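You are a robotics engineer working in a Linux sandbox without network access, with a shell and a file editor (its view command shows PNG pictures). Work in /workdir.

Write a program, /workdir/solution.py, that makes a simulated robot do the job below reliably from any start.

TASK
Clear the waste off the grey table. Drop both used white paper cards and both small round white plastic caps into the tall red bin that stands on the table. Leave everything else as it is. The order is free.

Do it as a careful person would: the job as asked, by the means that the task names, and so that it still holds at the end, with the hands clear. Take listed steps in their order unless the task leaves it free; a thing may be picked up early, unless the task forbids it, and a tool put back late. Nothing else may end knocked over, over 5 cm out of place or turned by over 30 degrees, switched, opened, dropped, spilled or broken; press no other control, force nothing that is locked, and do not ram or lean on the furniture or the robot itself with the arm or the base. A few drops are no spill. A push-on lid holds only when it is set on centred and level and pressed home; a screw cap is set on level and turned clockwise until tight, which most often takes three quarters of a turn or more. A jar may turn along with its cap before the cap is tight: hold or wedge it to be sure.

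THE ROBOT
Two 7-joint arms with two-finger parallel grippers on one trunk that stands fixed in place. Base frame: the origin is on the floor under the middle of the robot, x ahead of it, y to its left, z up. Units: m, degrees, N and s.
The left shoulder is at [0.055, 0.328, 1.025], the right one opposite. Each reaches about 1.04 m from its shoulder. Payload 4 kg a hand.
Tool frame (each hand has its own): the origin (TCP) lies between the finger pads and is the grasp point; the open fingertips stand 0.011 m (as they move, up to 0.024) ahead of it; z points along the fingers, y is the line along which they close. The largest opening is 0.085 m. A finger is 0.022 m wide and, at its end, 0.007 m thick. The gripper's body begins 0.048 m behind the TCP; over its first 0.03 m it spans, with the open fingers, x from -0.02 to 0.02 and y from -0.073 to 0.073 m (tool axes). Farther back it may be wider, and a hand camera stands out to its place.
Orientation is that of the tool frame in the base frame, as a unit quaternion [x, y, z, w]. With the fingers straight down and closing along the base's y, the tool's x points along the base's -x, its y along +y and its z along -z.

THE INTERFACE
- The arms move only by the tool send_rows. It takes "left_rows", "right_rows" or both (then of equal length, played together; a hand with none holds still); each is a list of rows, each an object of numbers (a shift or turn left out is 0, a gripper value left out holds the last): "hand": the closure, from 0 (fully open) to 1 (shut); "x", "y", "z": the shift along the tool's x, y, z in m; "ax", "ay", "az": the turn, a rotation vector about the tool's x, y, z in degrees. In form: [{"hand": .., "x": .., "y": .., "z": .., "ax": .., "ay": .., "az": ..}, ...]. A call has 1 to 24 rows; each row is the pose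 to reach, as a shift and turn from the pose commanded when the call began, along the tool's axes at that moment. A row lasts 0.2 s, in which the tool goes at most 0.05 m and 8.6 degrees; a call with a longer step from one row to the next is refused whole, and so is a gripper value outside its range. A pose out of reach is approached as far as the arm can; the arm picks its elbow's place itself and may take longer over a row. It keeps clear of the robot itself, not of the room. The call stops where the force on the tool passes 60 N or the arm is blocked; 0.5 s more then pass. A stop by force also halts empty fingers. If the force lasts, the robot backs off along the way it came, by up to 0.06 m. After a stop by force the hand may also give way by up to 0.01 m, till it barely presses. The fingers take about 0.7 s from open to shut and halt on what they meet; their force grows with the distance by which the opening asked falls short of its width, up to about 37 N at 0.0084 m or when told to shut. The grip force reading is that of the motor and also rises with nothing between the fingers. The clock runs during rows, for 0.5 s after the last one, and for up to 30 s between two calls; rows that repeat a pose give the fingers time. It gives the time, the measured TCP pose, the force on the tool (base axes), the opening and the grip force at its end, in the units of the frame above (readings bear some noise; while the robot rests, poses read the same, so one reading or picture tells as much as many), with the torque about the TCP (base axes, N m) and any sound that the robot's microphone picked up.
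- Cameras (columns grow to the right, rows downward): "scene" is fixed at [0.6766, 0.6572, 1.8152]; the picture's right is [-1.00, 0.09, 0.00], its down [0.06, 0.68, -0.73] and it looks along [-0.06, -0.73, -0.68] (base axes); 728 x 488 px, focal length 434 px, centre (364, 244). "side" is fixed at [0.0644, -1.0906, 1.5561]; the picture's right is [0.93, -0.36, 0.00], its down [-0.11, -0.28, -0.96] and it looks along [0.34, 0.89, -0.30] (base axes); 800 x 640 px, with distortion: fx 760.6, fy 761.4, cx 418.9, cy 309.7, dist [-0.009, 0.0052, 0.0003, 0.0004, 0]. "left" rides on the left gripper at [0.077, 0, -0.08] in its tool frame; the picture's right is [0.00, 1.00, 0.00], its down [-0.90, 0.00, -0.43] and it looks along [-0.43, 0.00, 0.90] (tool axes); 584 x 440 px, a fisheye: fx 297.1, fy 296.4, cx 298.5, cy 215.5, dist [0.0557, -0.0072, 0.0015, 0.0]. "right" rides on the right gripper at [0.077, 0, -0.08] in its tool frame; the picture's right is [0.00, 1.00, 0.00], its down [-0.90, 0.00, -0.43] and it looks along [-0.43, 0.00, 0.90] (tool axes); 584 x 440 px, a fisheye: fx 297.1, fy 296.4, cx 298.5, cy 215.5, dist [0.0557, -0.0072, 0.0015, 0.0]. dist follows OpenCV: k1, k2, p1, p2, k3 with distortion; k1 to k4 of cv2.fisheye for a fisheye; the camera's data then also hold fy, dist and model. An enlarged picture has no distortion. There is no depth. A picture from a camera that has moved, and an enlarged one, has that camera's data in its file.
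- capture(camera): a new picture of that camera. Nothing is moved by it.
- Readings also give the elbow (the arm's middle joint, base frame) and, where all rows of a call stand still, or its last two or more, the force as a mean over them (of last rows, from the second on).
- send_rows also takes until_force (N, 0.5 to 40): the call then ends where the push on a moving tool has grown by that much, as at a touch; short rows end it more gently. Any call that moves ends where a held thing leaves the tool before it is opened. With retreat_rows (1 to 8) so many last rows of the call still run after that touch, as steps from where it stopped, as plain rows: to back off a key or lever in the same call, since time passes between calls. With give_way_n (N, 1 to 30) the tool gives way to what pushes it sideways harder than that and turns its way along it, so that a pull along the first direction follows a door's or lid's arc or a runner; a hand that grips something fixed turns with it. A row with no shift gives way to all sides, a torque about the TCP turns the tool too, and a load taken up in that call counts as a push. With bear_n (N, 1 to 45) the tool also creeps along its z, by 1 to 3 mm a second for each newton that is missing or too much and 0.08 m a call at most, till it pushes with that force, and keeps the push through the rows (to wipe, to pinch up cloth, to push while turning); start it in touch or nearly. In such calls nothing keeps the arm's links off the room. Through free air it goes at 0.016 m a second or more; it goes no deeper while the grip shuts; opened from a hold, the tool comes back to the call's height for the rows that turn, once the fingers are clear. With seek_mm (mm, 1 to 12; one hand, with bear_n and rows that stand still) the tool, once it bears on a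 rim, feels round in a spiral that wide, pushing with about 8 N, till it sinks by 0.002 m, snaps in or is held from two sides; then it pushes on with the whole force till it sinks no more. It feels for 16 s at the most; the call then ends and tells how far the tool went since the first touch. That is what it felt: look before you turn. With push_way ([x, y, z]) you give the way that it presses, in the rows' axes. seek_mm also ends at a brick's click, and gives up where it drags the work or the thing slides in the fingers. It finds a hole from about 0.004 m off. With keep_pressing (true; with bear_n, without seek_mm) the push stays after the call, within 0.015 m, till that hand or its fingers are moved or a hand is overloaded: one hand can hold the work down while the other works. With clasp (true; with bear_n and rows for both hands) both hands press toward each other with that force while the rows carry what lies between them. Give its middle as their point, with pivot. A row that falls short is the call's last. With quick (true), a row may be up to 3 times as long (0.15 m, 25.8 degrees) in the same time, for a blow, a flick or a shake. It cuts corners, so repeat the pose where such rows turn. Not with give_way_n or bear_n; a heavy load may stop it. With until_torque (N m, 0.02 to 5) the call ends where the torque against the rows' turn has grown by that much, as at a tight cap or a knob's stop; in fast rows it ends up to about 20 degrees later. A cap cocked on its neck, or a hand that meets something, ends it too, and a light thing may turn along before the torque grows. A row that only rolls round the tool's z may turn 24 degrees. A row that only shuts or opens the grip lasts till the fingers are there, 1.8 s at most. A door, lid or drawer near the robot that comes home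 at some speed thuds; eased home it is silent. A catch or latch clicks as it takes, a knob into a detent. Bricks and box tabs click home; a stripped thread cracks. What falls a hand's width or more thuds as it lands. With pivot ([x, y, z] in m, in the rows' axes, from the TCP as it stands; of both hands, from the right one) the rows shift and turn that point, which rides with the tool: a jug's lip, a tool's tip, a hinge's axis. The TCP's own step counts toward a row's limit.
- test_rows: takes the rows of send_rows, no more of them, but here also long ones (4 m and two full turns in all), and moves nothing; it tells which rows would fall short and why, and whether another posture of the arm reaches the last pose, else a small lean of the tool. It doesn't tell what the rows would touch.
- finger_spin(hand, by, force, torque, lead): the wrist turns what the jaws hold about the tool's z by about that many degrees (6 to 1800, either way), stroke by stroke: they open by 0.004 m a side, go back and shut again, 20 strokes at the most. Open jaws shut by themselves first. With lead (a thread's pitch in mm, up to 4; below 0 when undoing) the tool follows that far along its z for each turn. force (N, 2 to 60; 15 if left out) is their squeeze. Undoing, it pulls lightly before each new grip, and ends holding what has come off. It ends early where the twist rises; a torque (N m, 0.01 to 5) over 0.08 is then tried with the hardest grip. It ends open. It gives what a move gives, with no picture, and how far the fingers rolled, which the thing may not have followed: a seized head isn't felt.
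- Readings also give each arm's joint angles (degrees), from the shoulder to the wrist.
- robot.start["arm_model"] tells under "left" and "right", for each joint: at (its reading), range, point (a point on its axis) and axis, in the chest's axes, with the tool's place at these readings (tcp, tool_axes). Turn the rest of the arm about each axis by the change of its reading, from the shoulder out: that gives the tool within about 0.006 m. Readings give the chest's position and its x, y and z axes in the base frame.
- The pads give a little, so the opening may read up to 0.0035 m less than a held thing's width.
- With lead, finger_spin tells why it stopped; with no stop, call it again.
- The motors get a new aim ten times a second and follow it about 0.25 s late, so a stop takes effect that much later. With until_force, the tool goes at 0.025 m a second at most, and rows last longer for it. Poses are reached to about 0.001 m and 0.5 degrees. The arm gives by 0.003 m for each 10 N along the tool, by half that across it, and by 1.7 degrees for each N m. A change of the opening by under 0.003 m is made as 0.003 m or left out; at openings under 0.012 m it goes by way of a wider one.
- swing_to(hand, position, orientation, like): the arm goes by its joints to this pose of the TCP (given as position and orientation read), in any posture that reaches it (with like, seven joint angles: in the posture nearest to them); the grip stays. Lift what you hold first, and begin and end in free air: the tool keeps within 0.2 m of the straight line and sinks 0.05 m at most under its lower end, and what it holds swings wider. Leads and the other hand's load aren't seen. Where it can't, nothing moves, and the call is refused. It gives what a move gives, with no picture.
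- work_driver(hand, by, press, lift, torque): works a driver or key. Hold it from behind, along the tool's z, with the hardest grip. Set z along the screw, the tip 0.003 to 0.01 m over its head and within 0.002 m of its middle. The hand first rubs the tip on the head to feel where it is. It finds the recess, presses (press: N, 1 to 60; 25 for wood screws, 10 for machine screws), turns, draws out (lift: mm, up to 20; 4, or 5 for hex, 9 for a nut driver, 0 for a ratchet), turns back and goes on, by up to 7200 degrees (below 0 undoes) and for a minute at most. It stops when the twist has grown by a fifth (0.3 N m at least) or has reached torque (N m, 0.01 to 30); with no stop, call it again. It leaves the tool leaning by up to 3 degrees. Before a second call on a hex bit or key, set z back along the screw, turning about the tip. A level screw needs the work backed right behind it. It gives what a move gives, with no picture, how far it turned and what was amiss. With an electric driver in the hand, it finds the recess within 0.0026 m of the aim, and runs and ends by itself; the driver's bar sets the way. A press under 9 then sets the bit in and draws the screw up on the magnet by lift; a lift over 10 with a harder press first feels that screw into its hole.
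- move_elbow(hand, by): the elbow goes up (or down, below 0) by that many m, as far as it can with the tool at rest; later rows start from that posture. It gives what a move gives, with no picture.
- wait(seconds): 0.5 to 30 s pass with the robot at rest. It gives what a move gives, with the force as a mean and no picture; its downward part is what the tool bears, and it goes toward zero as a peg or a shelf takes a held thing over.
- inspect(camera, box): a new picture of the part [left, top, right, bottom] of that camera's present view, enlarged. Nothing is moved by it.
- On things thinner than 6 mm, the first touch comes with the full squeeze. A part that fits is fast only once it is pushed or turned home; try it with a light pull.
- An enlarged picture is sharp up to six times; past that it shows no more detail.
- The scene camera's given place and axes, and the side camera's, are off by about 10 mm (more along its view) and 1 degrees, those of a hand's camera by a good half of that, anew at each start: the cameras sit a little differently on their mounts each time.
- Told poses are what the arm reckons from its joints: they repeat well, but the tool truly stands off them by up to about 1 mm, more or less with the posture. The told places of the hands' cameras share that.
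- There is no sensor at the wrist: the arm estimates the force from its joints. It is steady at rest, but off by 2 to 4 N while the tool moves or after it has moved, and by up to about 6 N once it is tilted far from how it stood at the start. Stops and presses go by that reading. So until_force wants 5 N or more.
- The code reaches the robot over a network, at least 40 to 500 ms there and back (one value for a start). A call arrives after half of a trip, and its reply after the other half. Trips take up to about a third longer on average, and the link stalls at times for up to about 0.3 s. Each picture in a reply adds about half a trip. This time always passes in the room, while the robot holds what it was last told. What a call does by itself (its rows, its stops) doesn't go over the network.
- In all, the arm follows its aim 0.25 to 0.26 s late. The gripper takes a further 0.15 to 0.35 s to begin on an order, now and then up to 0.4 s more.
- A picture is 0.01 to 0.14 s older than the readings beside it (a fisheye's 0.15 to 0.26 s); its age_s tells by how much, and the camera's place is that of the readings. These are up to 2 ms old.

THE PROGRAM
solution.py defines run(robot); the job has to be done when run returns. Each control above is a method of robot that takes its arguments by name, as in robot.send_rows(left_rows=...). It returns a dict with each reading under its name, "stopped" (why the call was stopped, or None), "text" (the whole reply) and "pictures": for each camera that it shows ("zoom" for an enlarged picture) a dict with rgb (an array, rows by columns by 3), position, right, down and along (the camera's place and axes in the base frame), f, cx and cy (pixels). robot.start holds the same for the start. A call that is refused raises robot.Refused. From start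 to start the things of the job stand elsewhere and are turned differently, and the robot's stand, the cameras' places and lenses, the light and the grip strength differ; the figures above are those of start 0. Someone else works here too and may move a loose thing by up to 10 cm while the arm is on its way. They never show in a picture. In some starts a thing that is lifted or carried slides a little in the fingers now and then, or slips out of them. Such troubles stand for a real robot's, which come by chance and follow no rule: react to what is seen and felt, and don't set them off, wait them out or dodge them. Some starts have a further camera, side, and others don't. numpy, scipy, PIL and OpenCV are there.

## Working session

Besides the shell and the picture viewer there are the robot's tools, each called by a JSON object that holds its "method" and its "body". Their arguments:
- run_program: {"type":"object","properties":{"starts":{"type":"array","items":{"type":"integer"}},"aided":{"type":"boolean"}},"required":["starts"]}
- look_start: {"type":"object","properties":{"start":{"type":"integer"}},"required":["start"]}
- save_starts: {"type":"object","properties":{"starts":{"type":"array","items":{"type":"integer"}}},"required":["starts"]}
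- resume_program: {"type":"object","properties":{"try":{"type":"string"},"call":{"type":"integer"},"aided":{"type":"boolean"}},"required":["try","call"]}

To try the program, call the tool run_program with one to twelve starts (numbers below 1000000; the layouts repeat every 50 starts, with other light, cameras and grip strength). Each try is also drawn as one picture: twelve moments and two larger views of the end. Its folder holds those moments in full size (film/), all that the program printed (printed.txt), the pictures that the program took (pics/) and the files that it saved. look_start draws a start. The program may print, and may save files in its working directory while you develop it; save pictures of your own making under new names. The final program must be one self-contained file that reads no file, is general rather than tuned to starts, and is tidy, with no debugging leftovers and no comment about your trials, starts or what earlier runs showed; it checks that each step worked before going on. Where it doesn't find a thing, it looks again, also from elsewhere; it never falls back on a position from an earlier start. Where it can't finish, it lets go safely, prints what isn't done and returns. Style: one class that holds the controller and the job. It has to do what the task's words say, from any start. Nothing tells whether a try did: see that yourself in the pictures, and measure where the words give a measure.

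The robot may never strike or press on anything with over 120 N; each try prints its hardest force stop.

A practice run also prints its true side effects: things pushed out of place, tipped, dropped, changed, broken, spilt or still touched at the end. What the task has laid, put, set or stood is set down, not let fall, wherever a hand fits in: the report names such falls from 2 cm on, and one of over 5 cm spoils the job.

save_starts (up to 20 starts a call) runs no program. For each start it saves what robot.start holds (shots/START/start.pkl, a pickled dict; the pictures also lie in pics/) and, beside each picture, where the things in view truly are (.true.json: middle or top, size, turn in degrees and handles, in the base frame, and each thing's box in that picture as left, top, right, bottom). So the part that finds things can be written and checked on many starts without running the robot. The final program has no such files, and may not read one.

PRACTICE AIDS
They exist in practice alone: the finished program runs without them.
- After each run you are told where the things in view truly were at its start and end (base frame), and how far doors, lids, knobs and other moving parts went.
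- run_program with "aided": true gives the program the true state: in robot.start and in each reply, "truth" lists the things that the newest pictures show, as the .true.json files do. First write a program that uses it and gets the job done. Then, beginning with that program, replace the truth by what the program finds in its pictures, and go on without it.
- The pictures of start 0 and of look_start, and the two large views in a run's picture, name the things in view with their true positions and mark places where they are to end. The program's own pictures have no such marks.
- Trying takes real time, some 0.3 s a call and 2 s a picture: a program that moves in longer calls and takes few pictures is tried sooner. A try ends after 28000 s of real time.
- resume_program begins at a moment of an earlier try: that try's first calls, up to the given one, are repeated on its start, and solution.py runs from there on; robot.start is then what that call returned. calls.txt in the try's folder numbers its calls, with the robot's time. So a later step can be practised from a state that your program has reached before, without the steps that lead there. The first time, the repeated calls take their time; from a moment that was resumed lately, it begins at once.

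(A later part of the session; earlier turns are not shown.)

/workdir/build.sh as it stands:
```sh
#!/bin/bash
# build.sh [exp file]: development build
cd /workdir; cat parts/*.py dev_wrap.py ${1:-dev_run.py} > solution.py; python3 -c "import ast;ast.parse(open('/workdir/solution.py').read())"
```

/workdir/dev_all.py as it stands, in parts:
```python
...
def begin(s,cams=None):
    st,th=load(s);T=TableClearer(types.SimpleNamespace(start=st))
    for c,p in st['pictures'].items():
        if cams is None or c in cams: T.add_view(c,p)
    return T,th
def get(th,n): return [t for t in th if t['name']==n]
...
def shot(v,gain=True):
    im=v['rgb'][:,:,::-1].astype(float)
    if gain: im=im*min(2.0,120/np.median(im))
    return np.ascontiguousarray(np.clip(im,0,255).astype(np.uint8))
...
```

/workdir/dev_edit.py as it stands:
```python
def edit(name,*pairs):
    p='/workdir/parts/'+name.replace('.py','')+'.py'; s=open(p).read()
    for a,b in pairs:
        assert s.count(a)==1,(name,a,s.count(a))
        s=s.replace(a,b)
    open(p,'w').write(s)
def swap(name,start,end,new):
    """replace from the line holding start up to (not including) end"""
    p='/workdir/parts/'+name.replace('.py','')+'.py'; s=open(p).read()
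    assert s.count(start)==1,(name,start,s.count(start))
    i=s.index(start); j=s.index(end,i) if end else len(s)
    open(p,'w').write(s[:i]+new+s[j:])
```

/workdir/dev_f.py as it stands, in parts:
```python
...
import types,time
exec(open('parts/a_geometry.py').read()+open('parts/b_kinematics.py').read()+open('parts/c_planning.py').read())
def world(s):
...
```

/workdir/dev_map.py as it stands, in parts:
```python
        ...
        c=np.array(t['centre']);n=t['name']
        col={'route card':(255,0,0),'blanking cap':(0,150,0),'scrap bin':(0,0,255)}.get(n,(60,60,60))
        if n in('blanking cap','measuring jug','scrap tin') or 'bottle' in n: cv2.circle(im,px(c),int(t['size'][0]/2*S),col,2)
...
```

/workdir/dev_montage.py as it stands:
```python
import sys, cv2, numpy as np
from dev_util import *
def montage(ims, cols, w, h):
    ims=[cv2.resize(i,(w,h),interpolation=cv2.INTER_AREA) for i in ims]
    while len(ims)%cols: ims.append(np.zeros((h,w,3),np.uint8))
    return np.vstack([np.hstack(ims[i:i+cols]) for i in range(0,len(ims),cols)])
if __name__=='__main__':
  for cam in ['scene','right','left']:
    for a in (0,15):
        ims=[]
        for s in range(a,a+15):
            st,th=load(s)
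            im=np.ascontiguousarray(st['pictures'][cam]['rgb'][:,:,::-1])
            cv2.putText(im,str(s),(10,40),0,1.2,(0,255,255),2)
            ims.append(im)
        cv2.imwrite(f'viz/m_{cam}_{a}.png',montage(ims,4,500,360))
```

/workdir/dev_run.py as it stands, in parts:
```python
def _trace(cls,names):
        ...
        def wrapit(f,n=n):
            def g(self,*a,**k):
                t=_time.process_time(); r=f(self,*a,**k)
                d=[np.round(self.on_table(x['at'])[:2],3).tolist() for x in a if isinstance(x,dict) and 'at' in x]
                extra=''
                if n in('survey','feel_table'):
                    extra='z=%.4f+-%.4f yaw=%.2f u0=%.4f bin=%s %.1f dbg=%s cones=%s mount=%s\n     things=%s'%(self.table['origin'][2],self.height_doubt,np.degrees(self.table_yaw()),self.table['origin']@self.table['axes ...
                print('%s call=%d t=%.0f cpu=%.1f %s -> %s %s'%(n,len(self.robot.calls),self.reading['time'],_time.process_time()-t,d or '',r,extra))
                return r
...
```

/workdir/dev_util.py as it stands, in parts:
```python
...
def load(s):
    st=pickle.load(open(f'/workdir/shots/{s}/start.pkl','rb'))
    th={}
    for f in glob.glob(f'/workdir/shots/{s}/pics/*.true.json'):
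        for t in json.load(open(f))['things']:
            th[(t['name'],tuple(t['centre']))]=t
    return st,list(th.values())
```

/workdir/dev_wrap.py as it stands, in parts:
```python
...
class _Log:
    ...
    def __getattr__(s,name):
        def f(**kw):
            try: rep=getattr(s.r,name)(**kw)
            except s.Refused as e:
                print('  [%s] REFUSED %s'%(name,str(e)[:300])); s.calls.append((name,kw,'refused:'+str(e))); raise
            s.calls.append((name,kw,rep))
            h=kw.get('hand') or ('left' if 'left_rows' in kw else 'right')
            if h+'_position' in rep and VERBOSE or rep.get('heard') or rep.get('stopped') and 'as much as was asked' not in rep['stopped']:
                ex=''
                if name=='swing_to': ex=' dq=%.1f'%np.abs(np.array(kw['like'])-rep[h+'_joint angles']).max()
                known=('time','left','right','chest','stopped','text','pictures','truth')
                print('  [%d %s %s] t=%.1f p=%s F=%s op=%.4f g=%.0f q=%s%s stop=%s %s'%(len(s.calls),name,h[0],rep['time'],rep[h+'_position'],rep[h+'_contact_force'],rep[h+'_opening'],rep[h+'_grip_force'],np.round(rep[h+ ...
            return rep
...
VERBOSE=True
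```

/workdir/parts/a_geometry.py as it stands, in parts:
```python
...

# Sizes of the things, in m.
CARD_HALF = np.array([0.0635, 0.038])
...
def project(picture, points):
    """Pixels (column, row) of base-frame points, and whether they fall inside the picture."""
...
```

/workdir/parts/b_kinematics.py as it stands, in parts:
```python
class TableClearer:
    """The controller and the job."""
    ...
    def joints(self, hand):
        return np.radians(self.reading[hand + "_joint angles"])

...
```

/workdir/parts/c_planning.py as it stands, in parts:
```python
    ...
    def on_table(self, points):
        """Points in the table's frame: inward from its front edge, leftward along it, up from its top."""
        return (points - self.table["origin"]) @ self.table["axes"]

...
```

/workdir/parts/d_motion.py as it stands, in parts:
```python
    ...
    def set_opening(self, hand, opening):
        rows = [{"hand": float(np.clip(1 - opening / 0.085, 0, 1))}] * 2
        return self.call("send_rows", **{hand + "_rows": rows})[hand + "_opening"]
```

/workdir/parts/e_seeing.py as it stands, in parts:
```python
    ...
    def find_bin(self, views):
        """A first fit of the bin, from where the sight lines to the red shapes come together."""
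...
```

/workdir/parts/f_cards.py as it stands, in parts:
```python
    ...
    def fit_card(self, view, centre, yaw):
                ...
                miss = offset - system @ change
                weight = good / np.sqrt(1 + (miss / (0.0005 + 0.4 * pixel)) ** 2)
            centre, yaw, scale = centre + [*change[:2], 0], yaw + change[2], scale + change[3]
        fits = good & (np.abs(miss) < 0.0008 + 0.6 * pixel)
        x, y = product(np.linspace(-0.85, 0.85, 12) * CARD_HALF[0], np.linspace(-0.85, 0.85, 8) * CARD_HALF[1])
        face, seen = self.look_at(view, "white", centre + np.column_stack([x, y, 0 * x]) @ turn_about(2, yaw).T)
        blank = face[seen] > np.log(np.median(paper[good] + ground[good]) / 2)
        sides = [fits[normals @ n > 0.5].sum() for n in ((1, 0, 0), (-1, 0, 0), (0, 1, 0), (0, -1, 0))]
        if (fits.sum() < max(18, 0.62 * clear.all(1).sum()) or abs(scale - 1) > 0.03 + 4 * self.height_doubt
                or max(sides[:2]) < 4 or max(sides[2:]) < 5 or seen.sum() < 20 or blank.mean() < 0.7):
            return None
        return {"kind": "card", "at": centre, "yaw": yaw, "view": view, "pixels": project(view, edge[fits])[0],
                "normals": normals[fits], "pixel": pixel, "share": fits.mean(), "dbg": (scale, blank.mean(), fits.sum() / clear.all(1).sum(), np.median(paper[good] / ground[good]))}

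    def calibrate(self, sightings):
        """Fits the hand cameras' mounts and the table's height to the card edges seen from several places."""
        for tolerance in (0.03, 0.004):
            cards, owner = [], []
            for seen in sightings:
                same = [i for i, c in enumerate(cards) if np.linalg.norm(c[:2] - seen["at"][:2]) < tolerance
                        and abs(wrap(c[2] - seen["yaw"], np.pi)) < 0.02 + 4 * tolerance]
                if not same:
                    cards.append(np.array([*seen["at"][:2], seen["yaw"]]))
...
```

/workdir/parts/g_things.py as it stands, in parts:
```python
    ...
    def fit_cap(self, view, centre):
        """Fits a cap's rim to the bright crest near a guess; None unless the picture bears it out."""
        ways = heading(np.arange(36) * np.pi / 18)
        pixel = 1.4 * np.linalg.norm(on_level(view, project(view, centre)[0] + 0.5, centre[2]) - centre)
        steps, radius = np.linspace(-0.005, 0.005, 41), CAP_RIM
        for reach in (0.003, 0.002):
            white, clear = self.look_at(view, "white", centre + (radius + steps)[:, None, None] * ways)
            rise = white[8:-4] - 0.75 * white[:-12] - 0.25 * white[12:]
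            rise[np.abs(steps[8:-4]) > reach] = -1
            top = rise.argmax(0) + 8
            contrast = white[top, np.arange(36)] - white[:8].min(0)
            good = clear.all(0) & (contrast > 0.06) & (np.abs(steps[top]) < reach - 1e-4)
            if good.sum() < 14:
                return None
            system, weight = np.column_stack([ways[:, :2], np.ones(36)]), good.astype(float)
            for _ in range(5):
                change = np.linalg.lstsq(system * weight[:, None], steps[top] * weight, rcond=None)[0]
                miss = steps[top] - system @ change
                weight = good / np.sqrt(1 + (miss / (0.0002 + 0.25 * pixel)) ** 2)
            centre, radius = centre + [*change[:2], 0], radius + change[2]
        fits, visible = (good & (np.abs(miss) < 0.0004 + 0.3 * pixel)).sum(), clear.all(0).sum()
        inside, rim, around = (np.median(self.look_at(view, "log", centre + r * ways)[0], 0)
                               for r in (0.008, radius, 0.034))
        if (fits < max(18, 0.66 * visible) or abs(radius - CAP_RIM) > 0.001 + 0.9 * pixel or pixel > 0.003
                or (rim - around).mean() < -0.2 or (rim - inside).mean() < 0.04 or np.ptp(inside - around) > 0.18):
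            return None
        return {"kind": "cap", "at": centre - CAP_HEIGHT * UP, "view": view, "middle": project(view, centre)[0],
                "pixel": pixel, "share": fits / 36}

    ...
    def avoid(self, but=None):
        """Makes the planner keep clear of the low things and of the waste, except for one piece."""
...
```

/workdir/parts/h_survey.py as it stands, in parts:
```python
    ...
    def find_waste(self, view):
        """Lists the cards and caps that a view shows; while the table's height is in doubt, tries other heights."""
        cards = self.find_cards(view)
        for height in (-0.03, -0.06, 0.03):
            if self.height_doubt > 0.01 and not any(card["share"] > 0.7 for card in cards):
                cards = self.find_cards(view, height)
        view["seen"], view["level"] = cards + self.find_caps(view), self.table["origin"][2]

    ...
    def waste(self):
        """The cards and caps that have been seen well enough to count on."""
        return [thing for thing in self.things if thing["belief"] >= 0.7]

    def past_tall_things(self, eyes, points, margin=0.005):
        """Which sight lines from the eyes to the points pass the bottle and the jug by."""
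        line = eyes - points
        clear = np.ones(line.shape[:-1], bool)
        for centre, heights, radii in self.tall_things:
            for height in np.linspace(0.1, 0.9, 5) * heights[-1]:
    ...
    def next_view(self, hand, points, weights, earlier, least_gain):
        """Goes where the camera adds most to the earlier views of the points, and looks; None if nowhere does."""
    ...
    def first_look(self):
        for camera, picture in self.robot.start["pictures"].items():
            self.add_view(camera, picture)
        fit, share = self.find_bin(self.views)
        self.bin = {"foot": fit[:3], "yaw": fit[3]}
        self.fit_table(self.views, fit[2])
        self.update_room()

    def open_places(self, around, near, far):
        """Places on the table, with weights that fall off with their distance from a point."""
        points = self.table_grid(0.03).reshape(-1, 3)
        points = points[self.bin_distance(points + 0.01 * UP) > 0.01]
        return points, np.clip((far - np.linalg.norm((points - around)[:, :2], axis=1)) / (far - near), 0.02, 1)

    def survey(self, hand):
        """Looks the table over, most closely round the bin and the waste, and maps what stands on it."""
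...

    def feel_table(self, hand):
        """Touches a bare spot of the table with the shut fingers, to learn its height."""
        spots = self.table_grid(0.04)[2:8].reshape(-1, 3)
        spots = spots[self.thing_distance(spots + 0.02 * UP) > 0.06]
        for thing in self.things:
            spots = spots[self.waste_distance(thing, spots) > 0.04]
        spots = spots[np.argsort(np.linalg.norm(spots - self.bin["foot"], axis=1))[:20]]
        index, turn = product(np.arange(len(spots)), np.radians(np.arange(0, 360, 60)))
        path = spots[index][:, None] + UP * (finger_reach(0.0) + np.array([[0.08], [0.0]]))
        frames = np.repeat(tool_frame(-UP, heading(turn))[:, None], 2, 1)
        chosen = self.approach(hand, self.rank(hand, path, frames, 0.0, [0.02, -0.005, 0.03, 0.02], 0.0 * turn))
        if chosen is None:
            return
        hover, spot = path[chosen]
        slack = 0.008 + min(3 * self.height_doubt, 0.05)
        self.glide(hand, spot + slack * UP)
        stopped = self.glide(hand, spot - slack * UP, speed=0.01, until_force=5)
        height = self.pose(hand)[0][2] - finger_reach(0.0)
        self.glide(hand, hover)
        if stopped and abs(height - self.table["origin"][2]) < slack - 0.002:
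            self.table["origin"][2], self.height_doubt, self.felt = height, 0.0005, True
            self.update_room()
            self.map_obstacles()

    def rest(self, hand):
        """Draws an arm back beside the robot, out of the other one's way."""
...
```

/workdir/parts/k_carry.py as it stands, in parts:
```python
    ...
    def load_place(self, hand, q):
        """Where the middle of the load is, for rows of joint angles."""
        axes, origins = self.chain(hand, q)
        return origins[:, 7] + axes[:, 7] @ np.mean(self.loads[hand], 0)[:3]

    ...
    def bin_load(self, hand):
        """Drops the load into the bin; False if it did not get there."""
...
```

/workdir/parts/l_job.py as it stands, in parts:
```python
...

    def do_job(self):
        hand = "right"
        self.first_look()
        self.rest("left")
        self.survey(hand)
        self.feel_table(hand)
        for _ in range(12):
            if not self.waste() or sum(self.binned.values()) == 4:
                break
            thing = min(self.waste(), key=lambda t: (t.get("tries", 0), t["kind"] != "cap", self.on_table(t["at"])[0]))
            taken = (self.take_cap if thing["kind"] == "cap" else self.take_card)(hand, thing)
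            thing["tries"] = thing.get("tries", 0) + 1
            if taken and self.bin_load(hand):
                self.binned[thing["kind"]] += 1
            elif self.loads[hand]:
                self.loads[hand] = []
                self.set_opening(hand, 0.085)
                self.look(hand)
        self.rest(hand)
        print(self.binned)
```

View /workdir/viz/a.png

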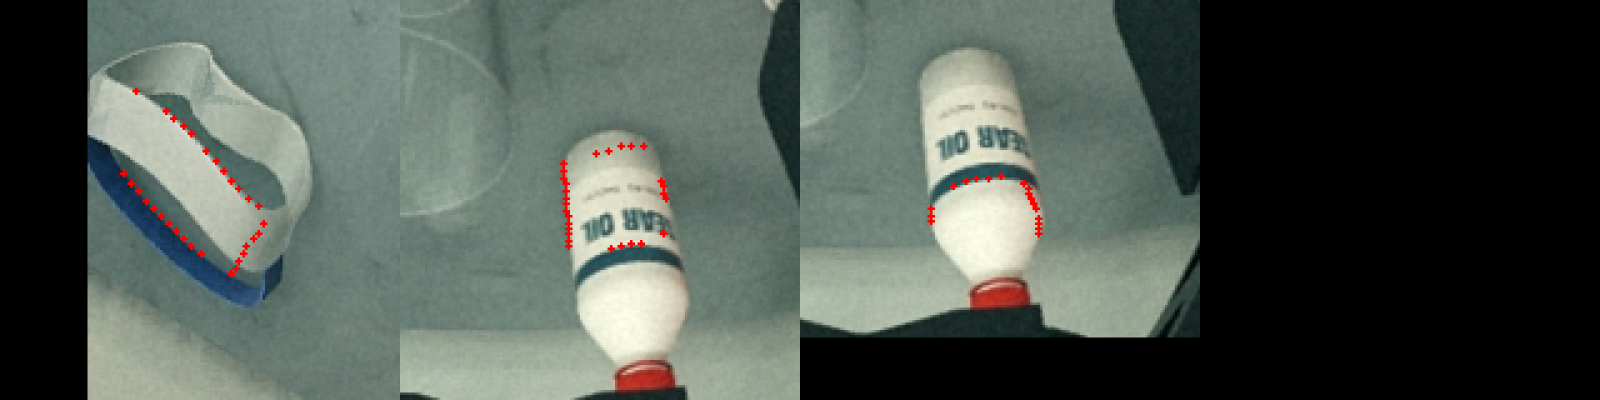

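```bash
cd /workdir && cat > dev_l0.py <<'E'
from dev_all import *
st,calls=pickle.load(open('runs/007_start3/calls.pkl','rb'))
T=TableClearer(types.SimpleNamespace(start=st)); ims=[]
k=0
for n,kw,r in calls:
    if n=='capture':
        p=r['pictures'][kw['camera']]
        for t in r.get('truth',[]):
            if t['name']=='blanking cap' and t['centre'][2]>0.853 and t['centre'][2]<0.87:
                px,ins=project(p,np.array(t['centre']))
                if ins:
                    c=px.astype(int); im=np.pad(shot(p),((60,60),(60,60),(0,0)))[c[1]:c[1]+120,c[0]:c[0]+120]; im=cv2.resize(im,(360,360),interpolation=cv2.INTER_CUBIC)
                    cv2.putText(im,'%d d=%.2f'%(k,np.linalg.norm(p['position']-t['centre'])),(5,25),0,0.8,(0,255,255),2); ims.append(im); print(k,t)
        k+=1
cv2.imwrite('viz/a.png',montage(ims,5,360,360))
E
python dev_l0.py | cut -c1-220
```

```text
8 {'name': 'blanking cap', 'centre': [0.51, -0.247, 0.86], 'size': [0.044, 0.043, 0.02], 'yaw': -89.0, 'tilt': 98, 'foot_top_z': [0.83, 0.89]}
9 {'name': 'blanking cap', 'centre': [0.51, -0.247, 0.86], 'size': [0.044, 0.043, 0.02], 'yaw': -89.0, 'tilt': 98, 'foot_top_z': [0.83, 0.89]}
10 {'name': 'blanking cap', 'centre': [0.51, -0.247, 0.86], 'size': [0.044, 0.043, 0.02], 'yaw': -89.0, 'tilt': 98, 'foot_top_z': [0.83, 0.89]}
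11 {'name': 'blanking cap', 'centre': [0.51, -0.247, 0.86], 'size': [0.044, 0.043, 0.02], 'yaw': -89.0, 'tilt': 98, 'foot_top_z': [0.83, 0.89]}
11 {'name': 'blanking cap', 'centre': [0.619, -0.27, 0.86], 'size': [0.044, 0.043, 0.02], 'yaw': 91.0, 'tilt': 99, 'foot_top_z': [0.833, 0.887]}
12 {'name': 'blanking cap', 'centre': [0.51, -0.247, 0.86], 'size': [0.044, 0.043, 0.02], 'yaw': -89.0, 'tilt': 98, 'foot_top_z': [0.83, 0.89]}
12 {'name': 'blanking cap', 'centre': [0.619, -0.27, 0.86], 'size': [0.044, 0.043, 0.02], 'yaw': 91.0, 'tilt': 99, 'foot_top_z': [0.833, 0.887]}
13 {'name': 'blanking cap', 'centre': [0.51, -0.247, 0.86], 'size': [0.044, 0.043, 0.02], 'yaw': -89.0, 'tilt': 98, 'foot_top_z': [0.83, 0.89]}
13 {'name': 'blanking cap', 'centre': [0.619, -0.27, 0.86], 'size': [0.044, 0.043, 0.02], 'yaw': 91.0, 'tilt': 99, 'foot_top_z': [0.833, 0.887]}
14 {'name': 'blanking cap', 'centre': [0.51, -0.247, 0.86], 'size': [0.044, 0.043, 0.02], 'yaw': -89.0, 'tilt': 98, 'foot_top_z': [0.83, 0.89]}
14 {'name': 'blanking cap', 'centre': [0.619, -0.27, 0.86], 'size': [0.044, 0.043, 0.02], 'yaw': 91.0, 'tilt': 99, 'foot_top_z': [0.833, 0.887]}
15 {'name': 'blanking cap', 'centre': [0.51, -0.247, 0.86], 'size': [0.044, 0.043, 0.02], 'yaw': -89.0, 'tilt': 98, 'foot_top_z': [0.83, 0.89]}
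15 {'name': 'blanking cap', 'centre': [0.619, -0.27, 0.86], 'size': [0.044, 0.043, 0.02], 'yaw': 91.0, 'tilt': 99, 'foot_top_z': [0.833, 0.887]}
```

View /workdir/viz/a.png

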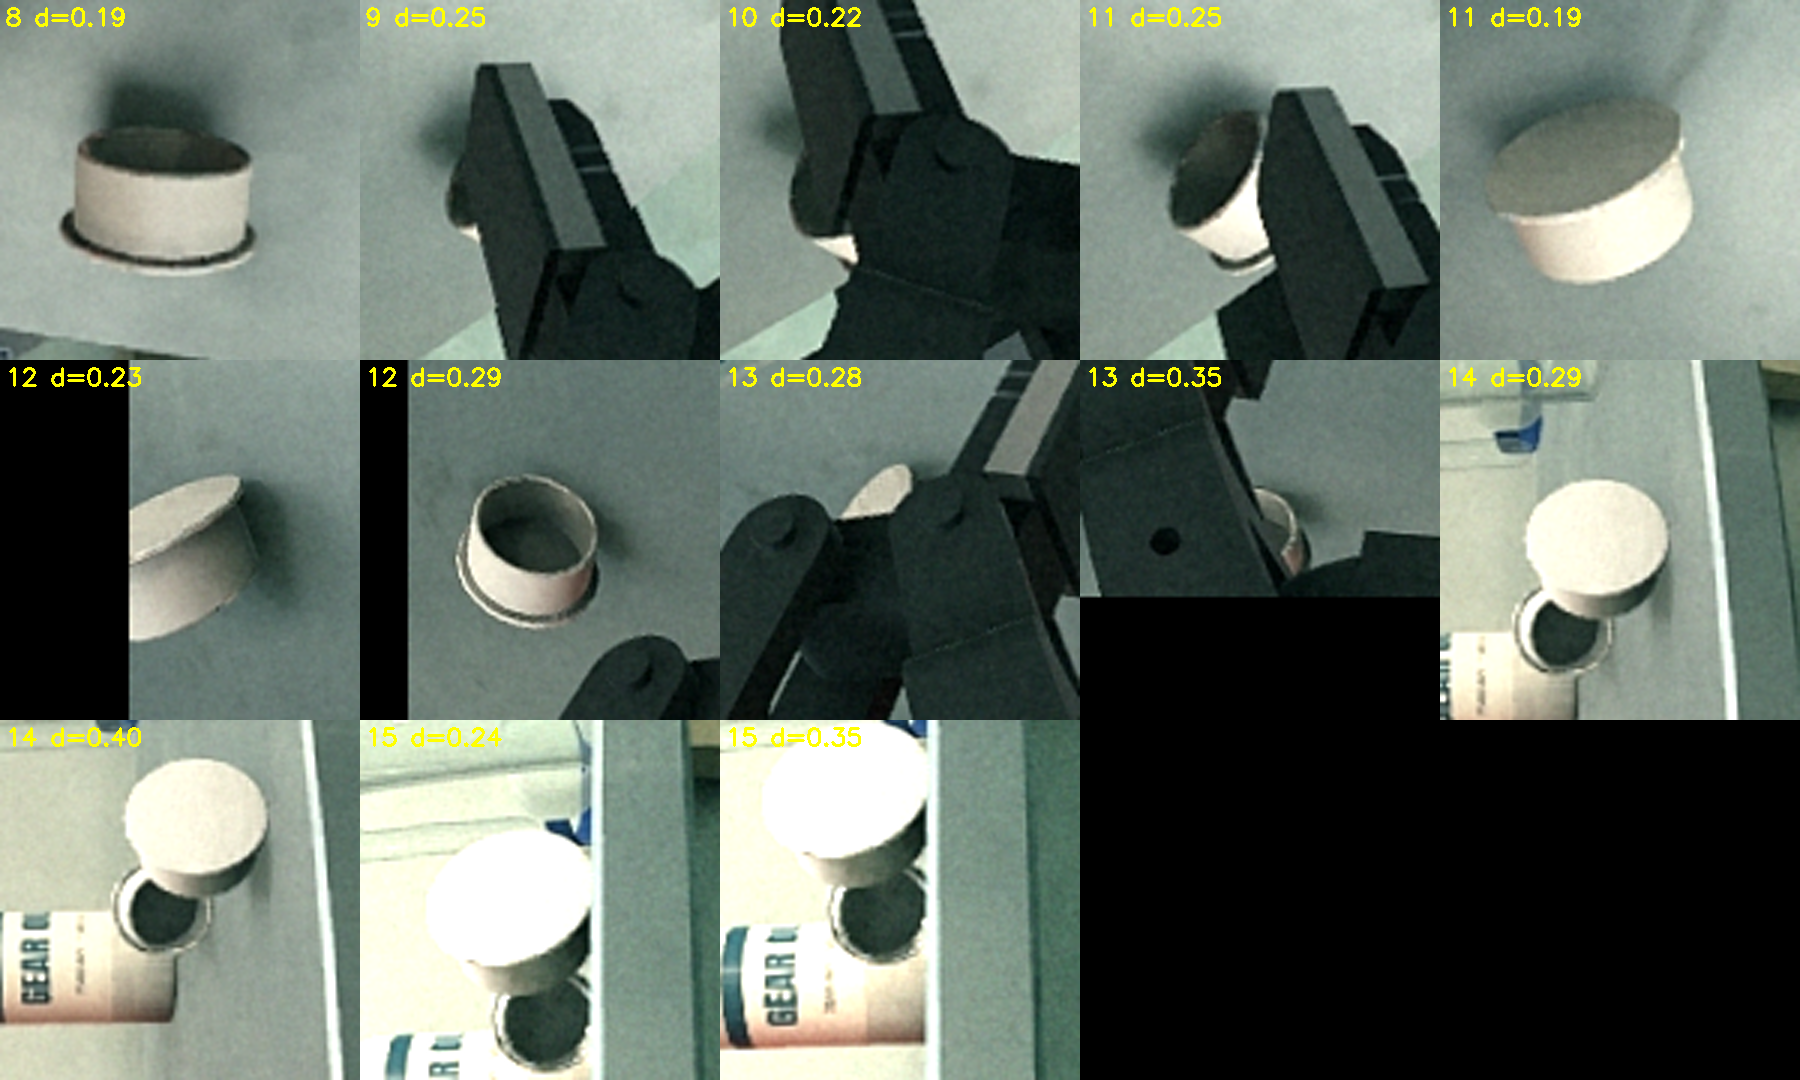

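```bash
cd /workdir && python - <<'E'
from dev_edit import *
swap('f_cards','''        if (fits.sum() < max(18, 0.62''','    def calibrate','''        fitting = fits.sum() / max(clear.all(1).sum(), 1)
        if (fits.sum() < 18 or fitting < 0.62 or abs(scale - 1) > 0.03 + 4 * self.height_doubt
                or max(sides[:2]) < 4 or max(sides[2:]) < 5 or seen.sum() < 20 or blank.mean() < 0.7):
            return None
        merit = fits.mean() * np.interp(fitting, (0.7, 0.9), (0.1, 1)) * np.interp(blank.mean(), (0.7, 0.9), (0.1, 1))
        return {"kind": "card", "at": centre, "yaw": yaw, "view": view, "pixels": project(view, edge[fits])[0],
                "normals": normals[fits], "pixel": pixel, "merit": merit}

''')
import re
for n in ('g_things','h_survey'):
    p='parts/%s.py'%n; s=open(p).read().replace('["share"]','["merit"]').replace('"share":','"merit":'); open(p,'w').write(s)
edit('h_survey',('''        """The cards and caps that have been seen well enough to count on."""
        return [thing for thing in self.things if thing["belief"] >= 0.7]
''','''        """The cards and caps that have been seen well enough to count on."""
        return [thing for thing in self.things if thing["belief"] >= 0.7]

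    def missing(self):
        """The kinds of waste of which a piece is neither in the bin nor known on the table."""
        return [kind for kind, count in self.binned.items()
                if count + sum(thing["kind"] == kind for thing in self.waste()) < PIECES]
'''),('fit, share = self.find_bin(self.views)','fit, _ = self.find_bin(self.views)'),
('''    def feel_table(self, hand):''','''    def search(self, hand, around, most):
        """Looks at the table afresh, first round a place and then ever farther off, while a piece is missing."""
        self.set_opening(hand, 0.0)
        first = len(self.views)
        for count in range(most):
            self.avoid()
            points, weights = self.open_places(around, 0.12 + 0.05 * count, 0.25 + 0.1 * count)
            for thing in self.things:
                weights *= 1 + 8 * (thing["belief"] < 0.7) * (np.linalg.norm(points - thing["at"], axis=1) < 0.05)
            if not self.next_view(hand, points, weights, self.views[first:], 0.002) or not self.missing():
                break
        self.avoid()

    def feel_table(self, hand):'''))
edit('a_geometry',('''# Sizes of the things, in m.''','''# How many cards there are to clear away, and how many caps.
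PIECES = 2

# Sizes of the things, in m.'''))
swap('l_job','    def do_job',None,'''    def bin_thing(self, hand, thing):
        """One go at a piece; gives the place round which it has to be looked for if that fails."""
        place = thing["at"]
        taken = (self.take_cap if thing["kind"] == "cap" else self.take_card)(hand, thing)
        thing["tries"] = thing.get("tries", 0) + 1
        if taken and self.bin_load(hand):
            self.binned[thing["kind"]] += 1
        elif self.loads[hand]:
            place = self.load_place(hand, self.joints(hand))[0]
            self.loads[hand] = []
        elif taken is not None:
            thing["belief"] = min(thing["belief"], 0.4)
        return place

    def do_job(self):
        hand = "right"
        self.first_look()
        self.rest("left")
        self.survey(hand)
        self.feel_table(hand)
        place = self.bin["foot"]
        for _ in range(14):
            if self.missing():
                self.search(hand, place, 8)
            todo = [thing for thing in self.waste() if self.binned[thing["kind"]] < PIECES]
            if not todo:
                break
            place = self.bin_thing(hand, min(todo, key=lambda t: (t.get("tries", 0), t["kind"] != "cap", self.on_table(t["at"])[0])))
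        self.rest(hand)
        print(self.binned)
''')
s=open('dev_wrap.py').read()
s=s.replace("if n in('survey','feel_table'):","if n=='search': extra=str([(x['kind'],x['at'][:2].round(3).tolist(),round(float(x['belief']),1)) for x in self.things])\n                if n=='seen_again' and r or n in('rest','survey'): return r\n                if n in('feel_table',):")
s=s.replace("if h+'_position' in rep and VERBOSE or rep.get('heard') or rep.get('stopped') and 'as much as was asked' not in rep['stopped']:","if h+'_position' in rep and VERBOSE or rep.get('heard') and not 0.05<rep[h+'_opening']<0.065 or rep.get('stopped') and 'as much as was asked' not in rep['stopped'] and rep[h+'_opening']<0.07:")
s=s.replace("rep['stopped'],{k:v","str(rep['stopped'])[:90],{k:v")
open('dev_wrap.py','w').write(s)
E
./build.sh; python -c "import solution"
```

```text
(no output)
```

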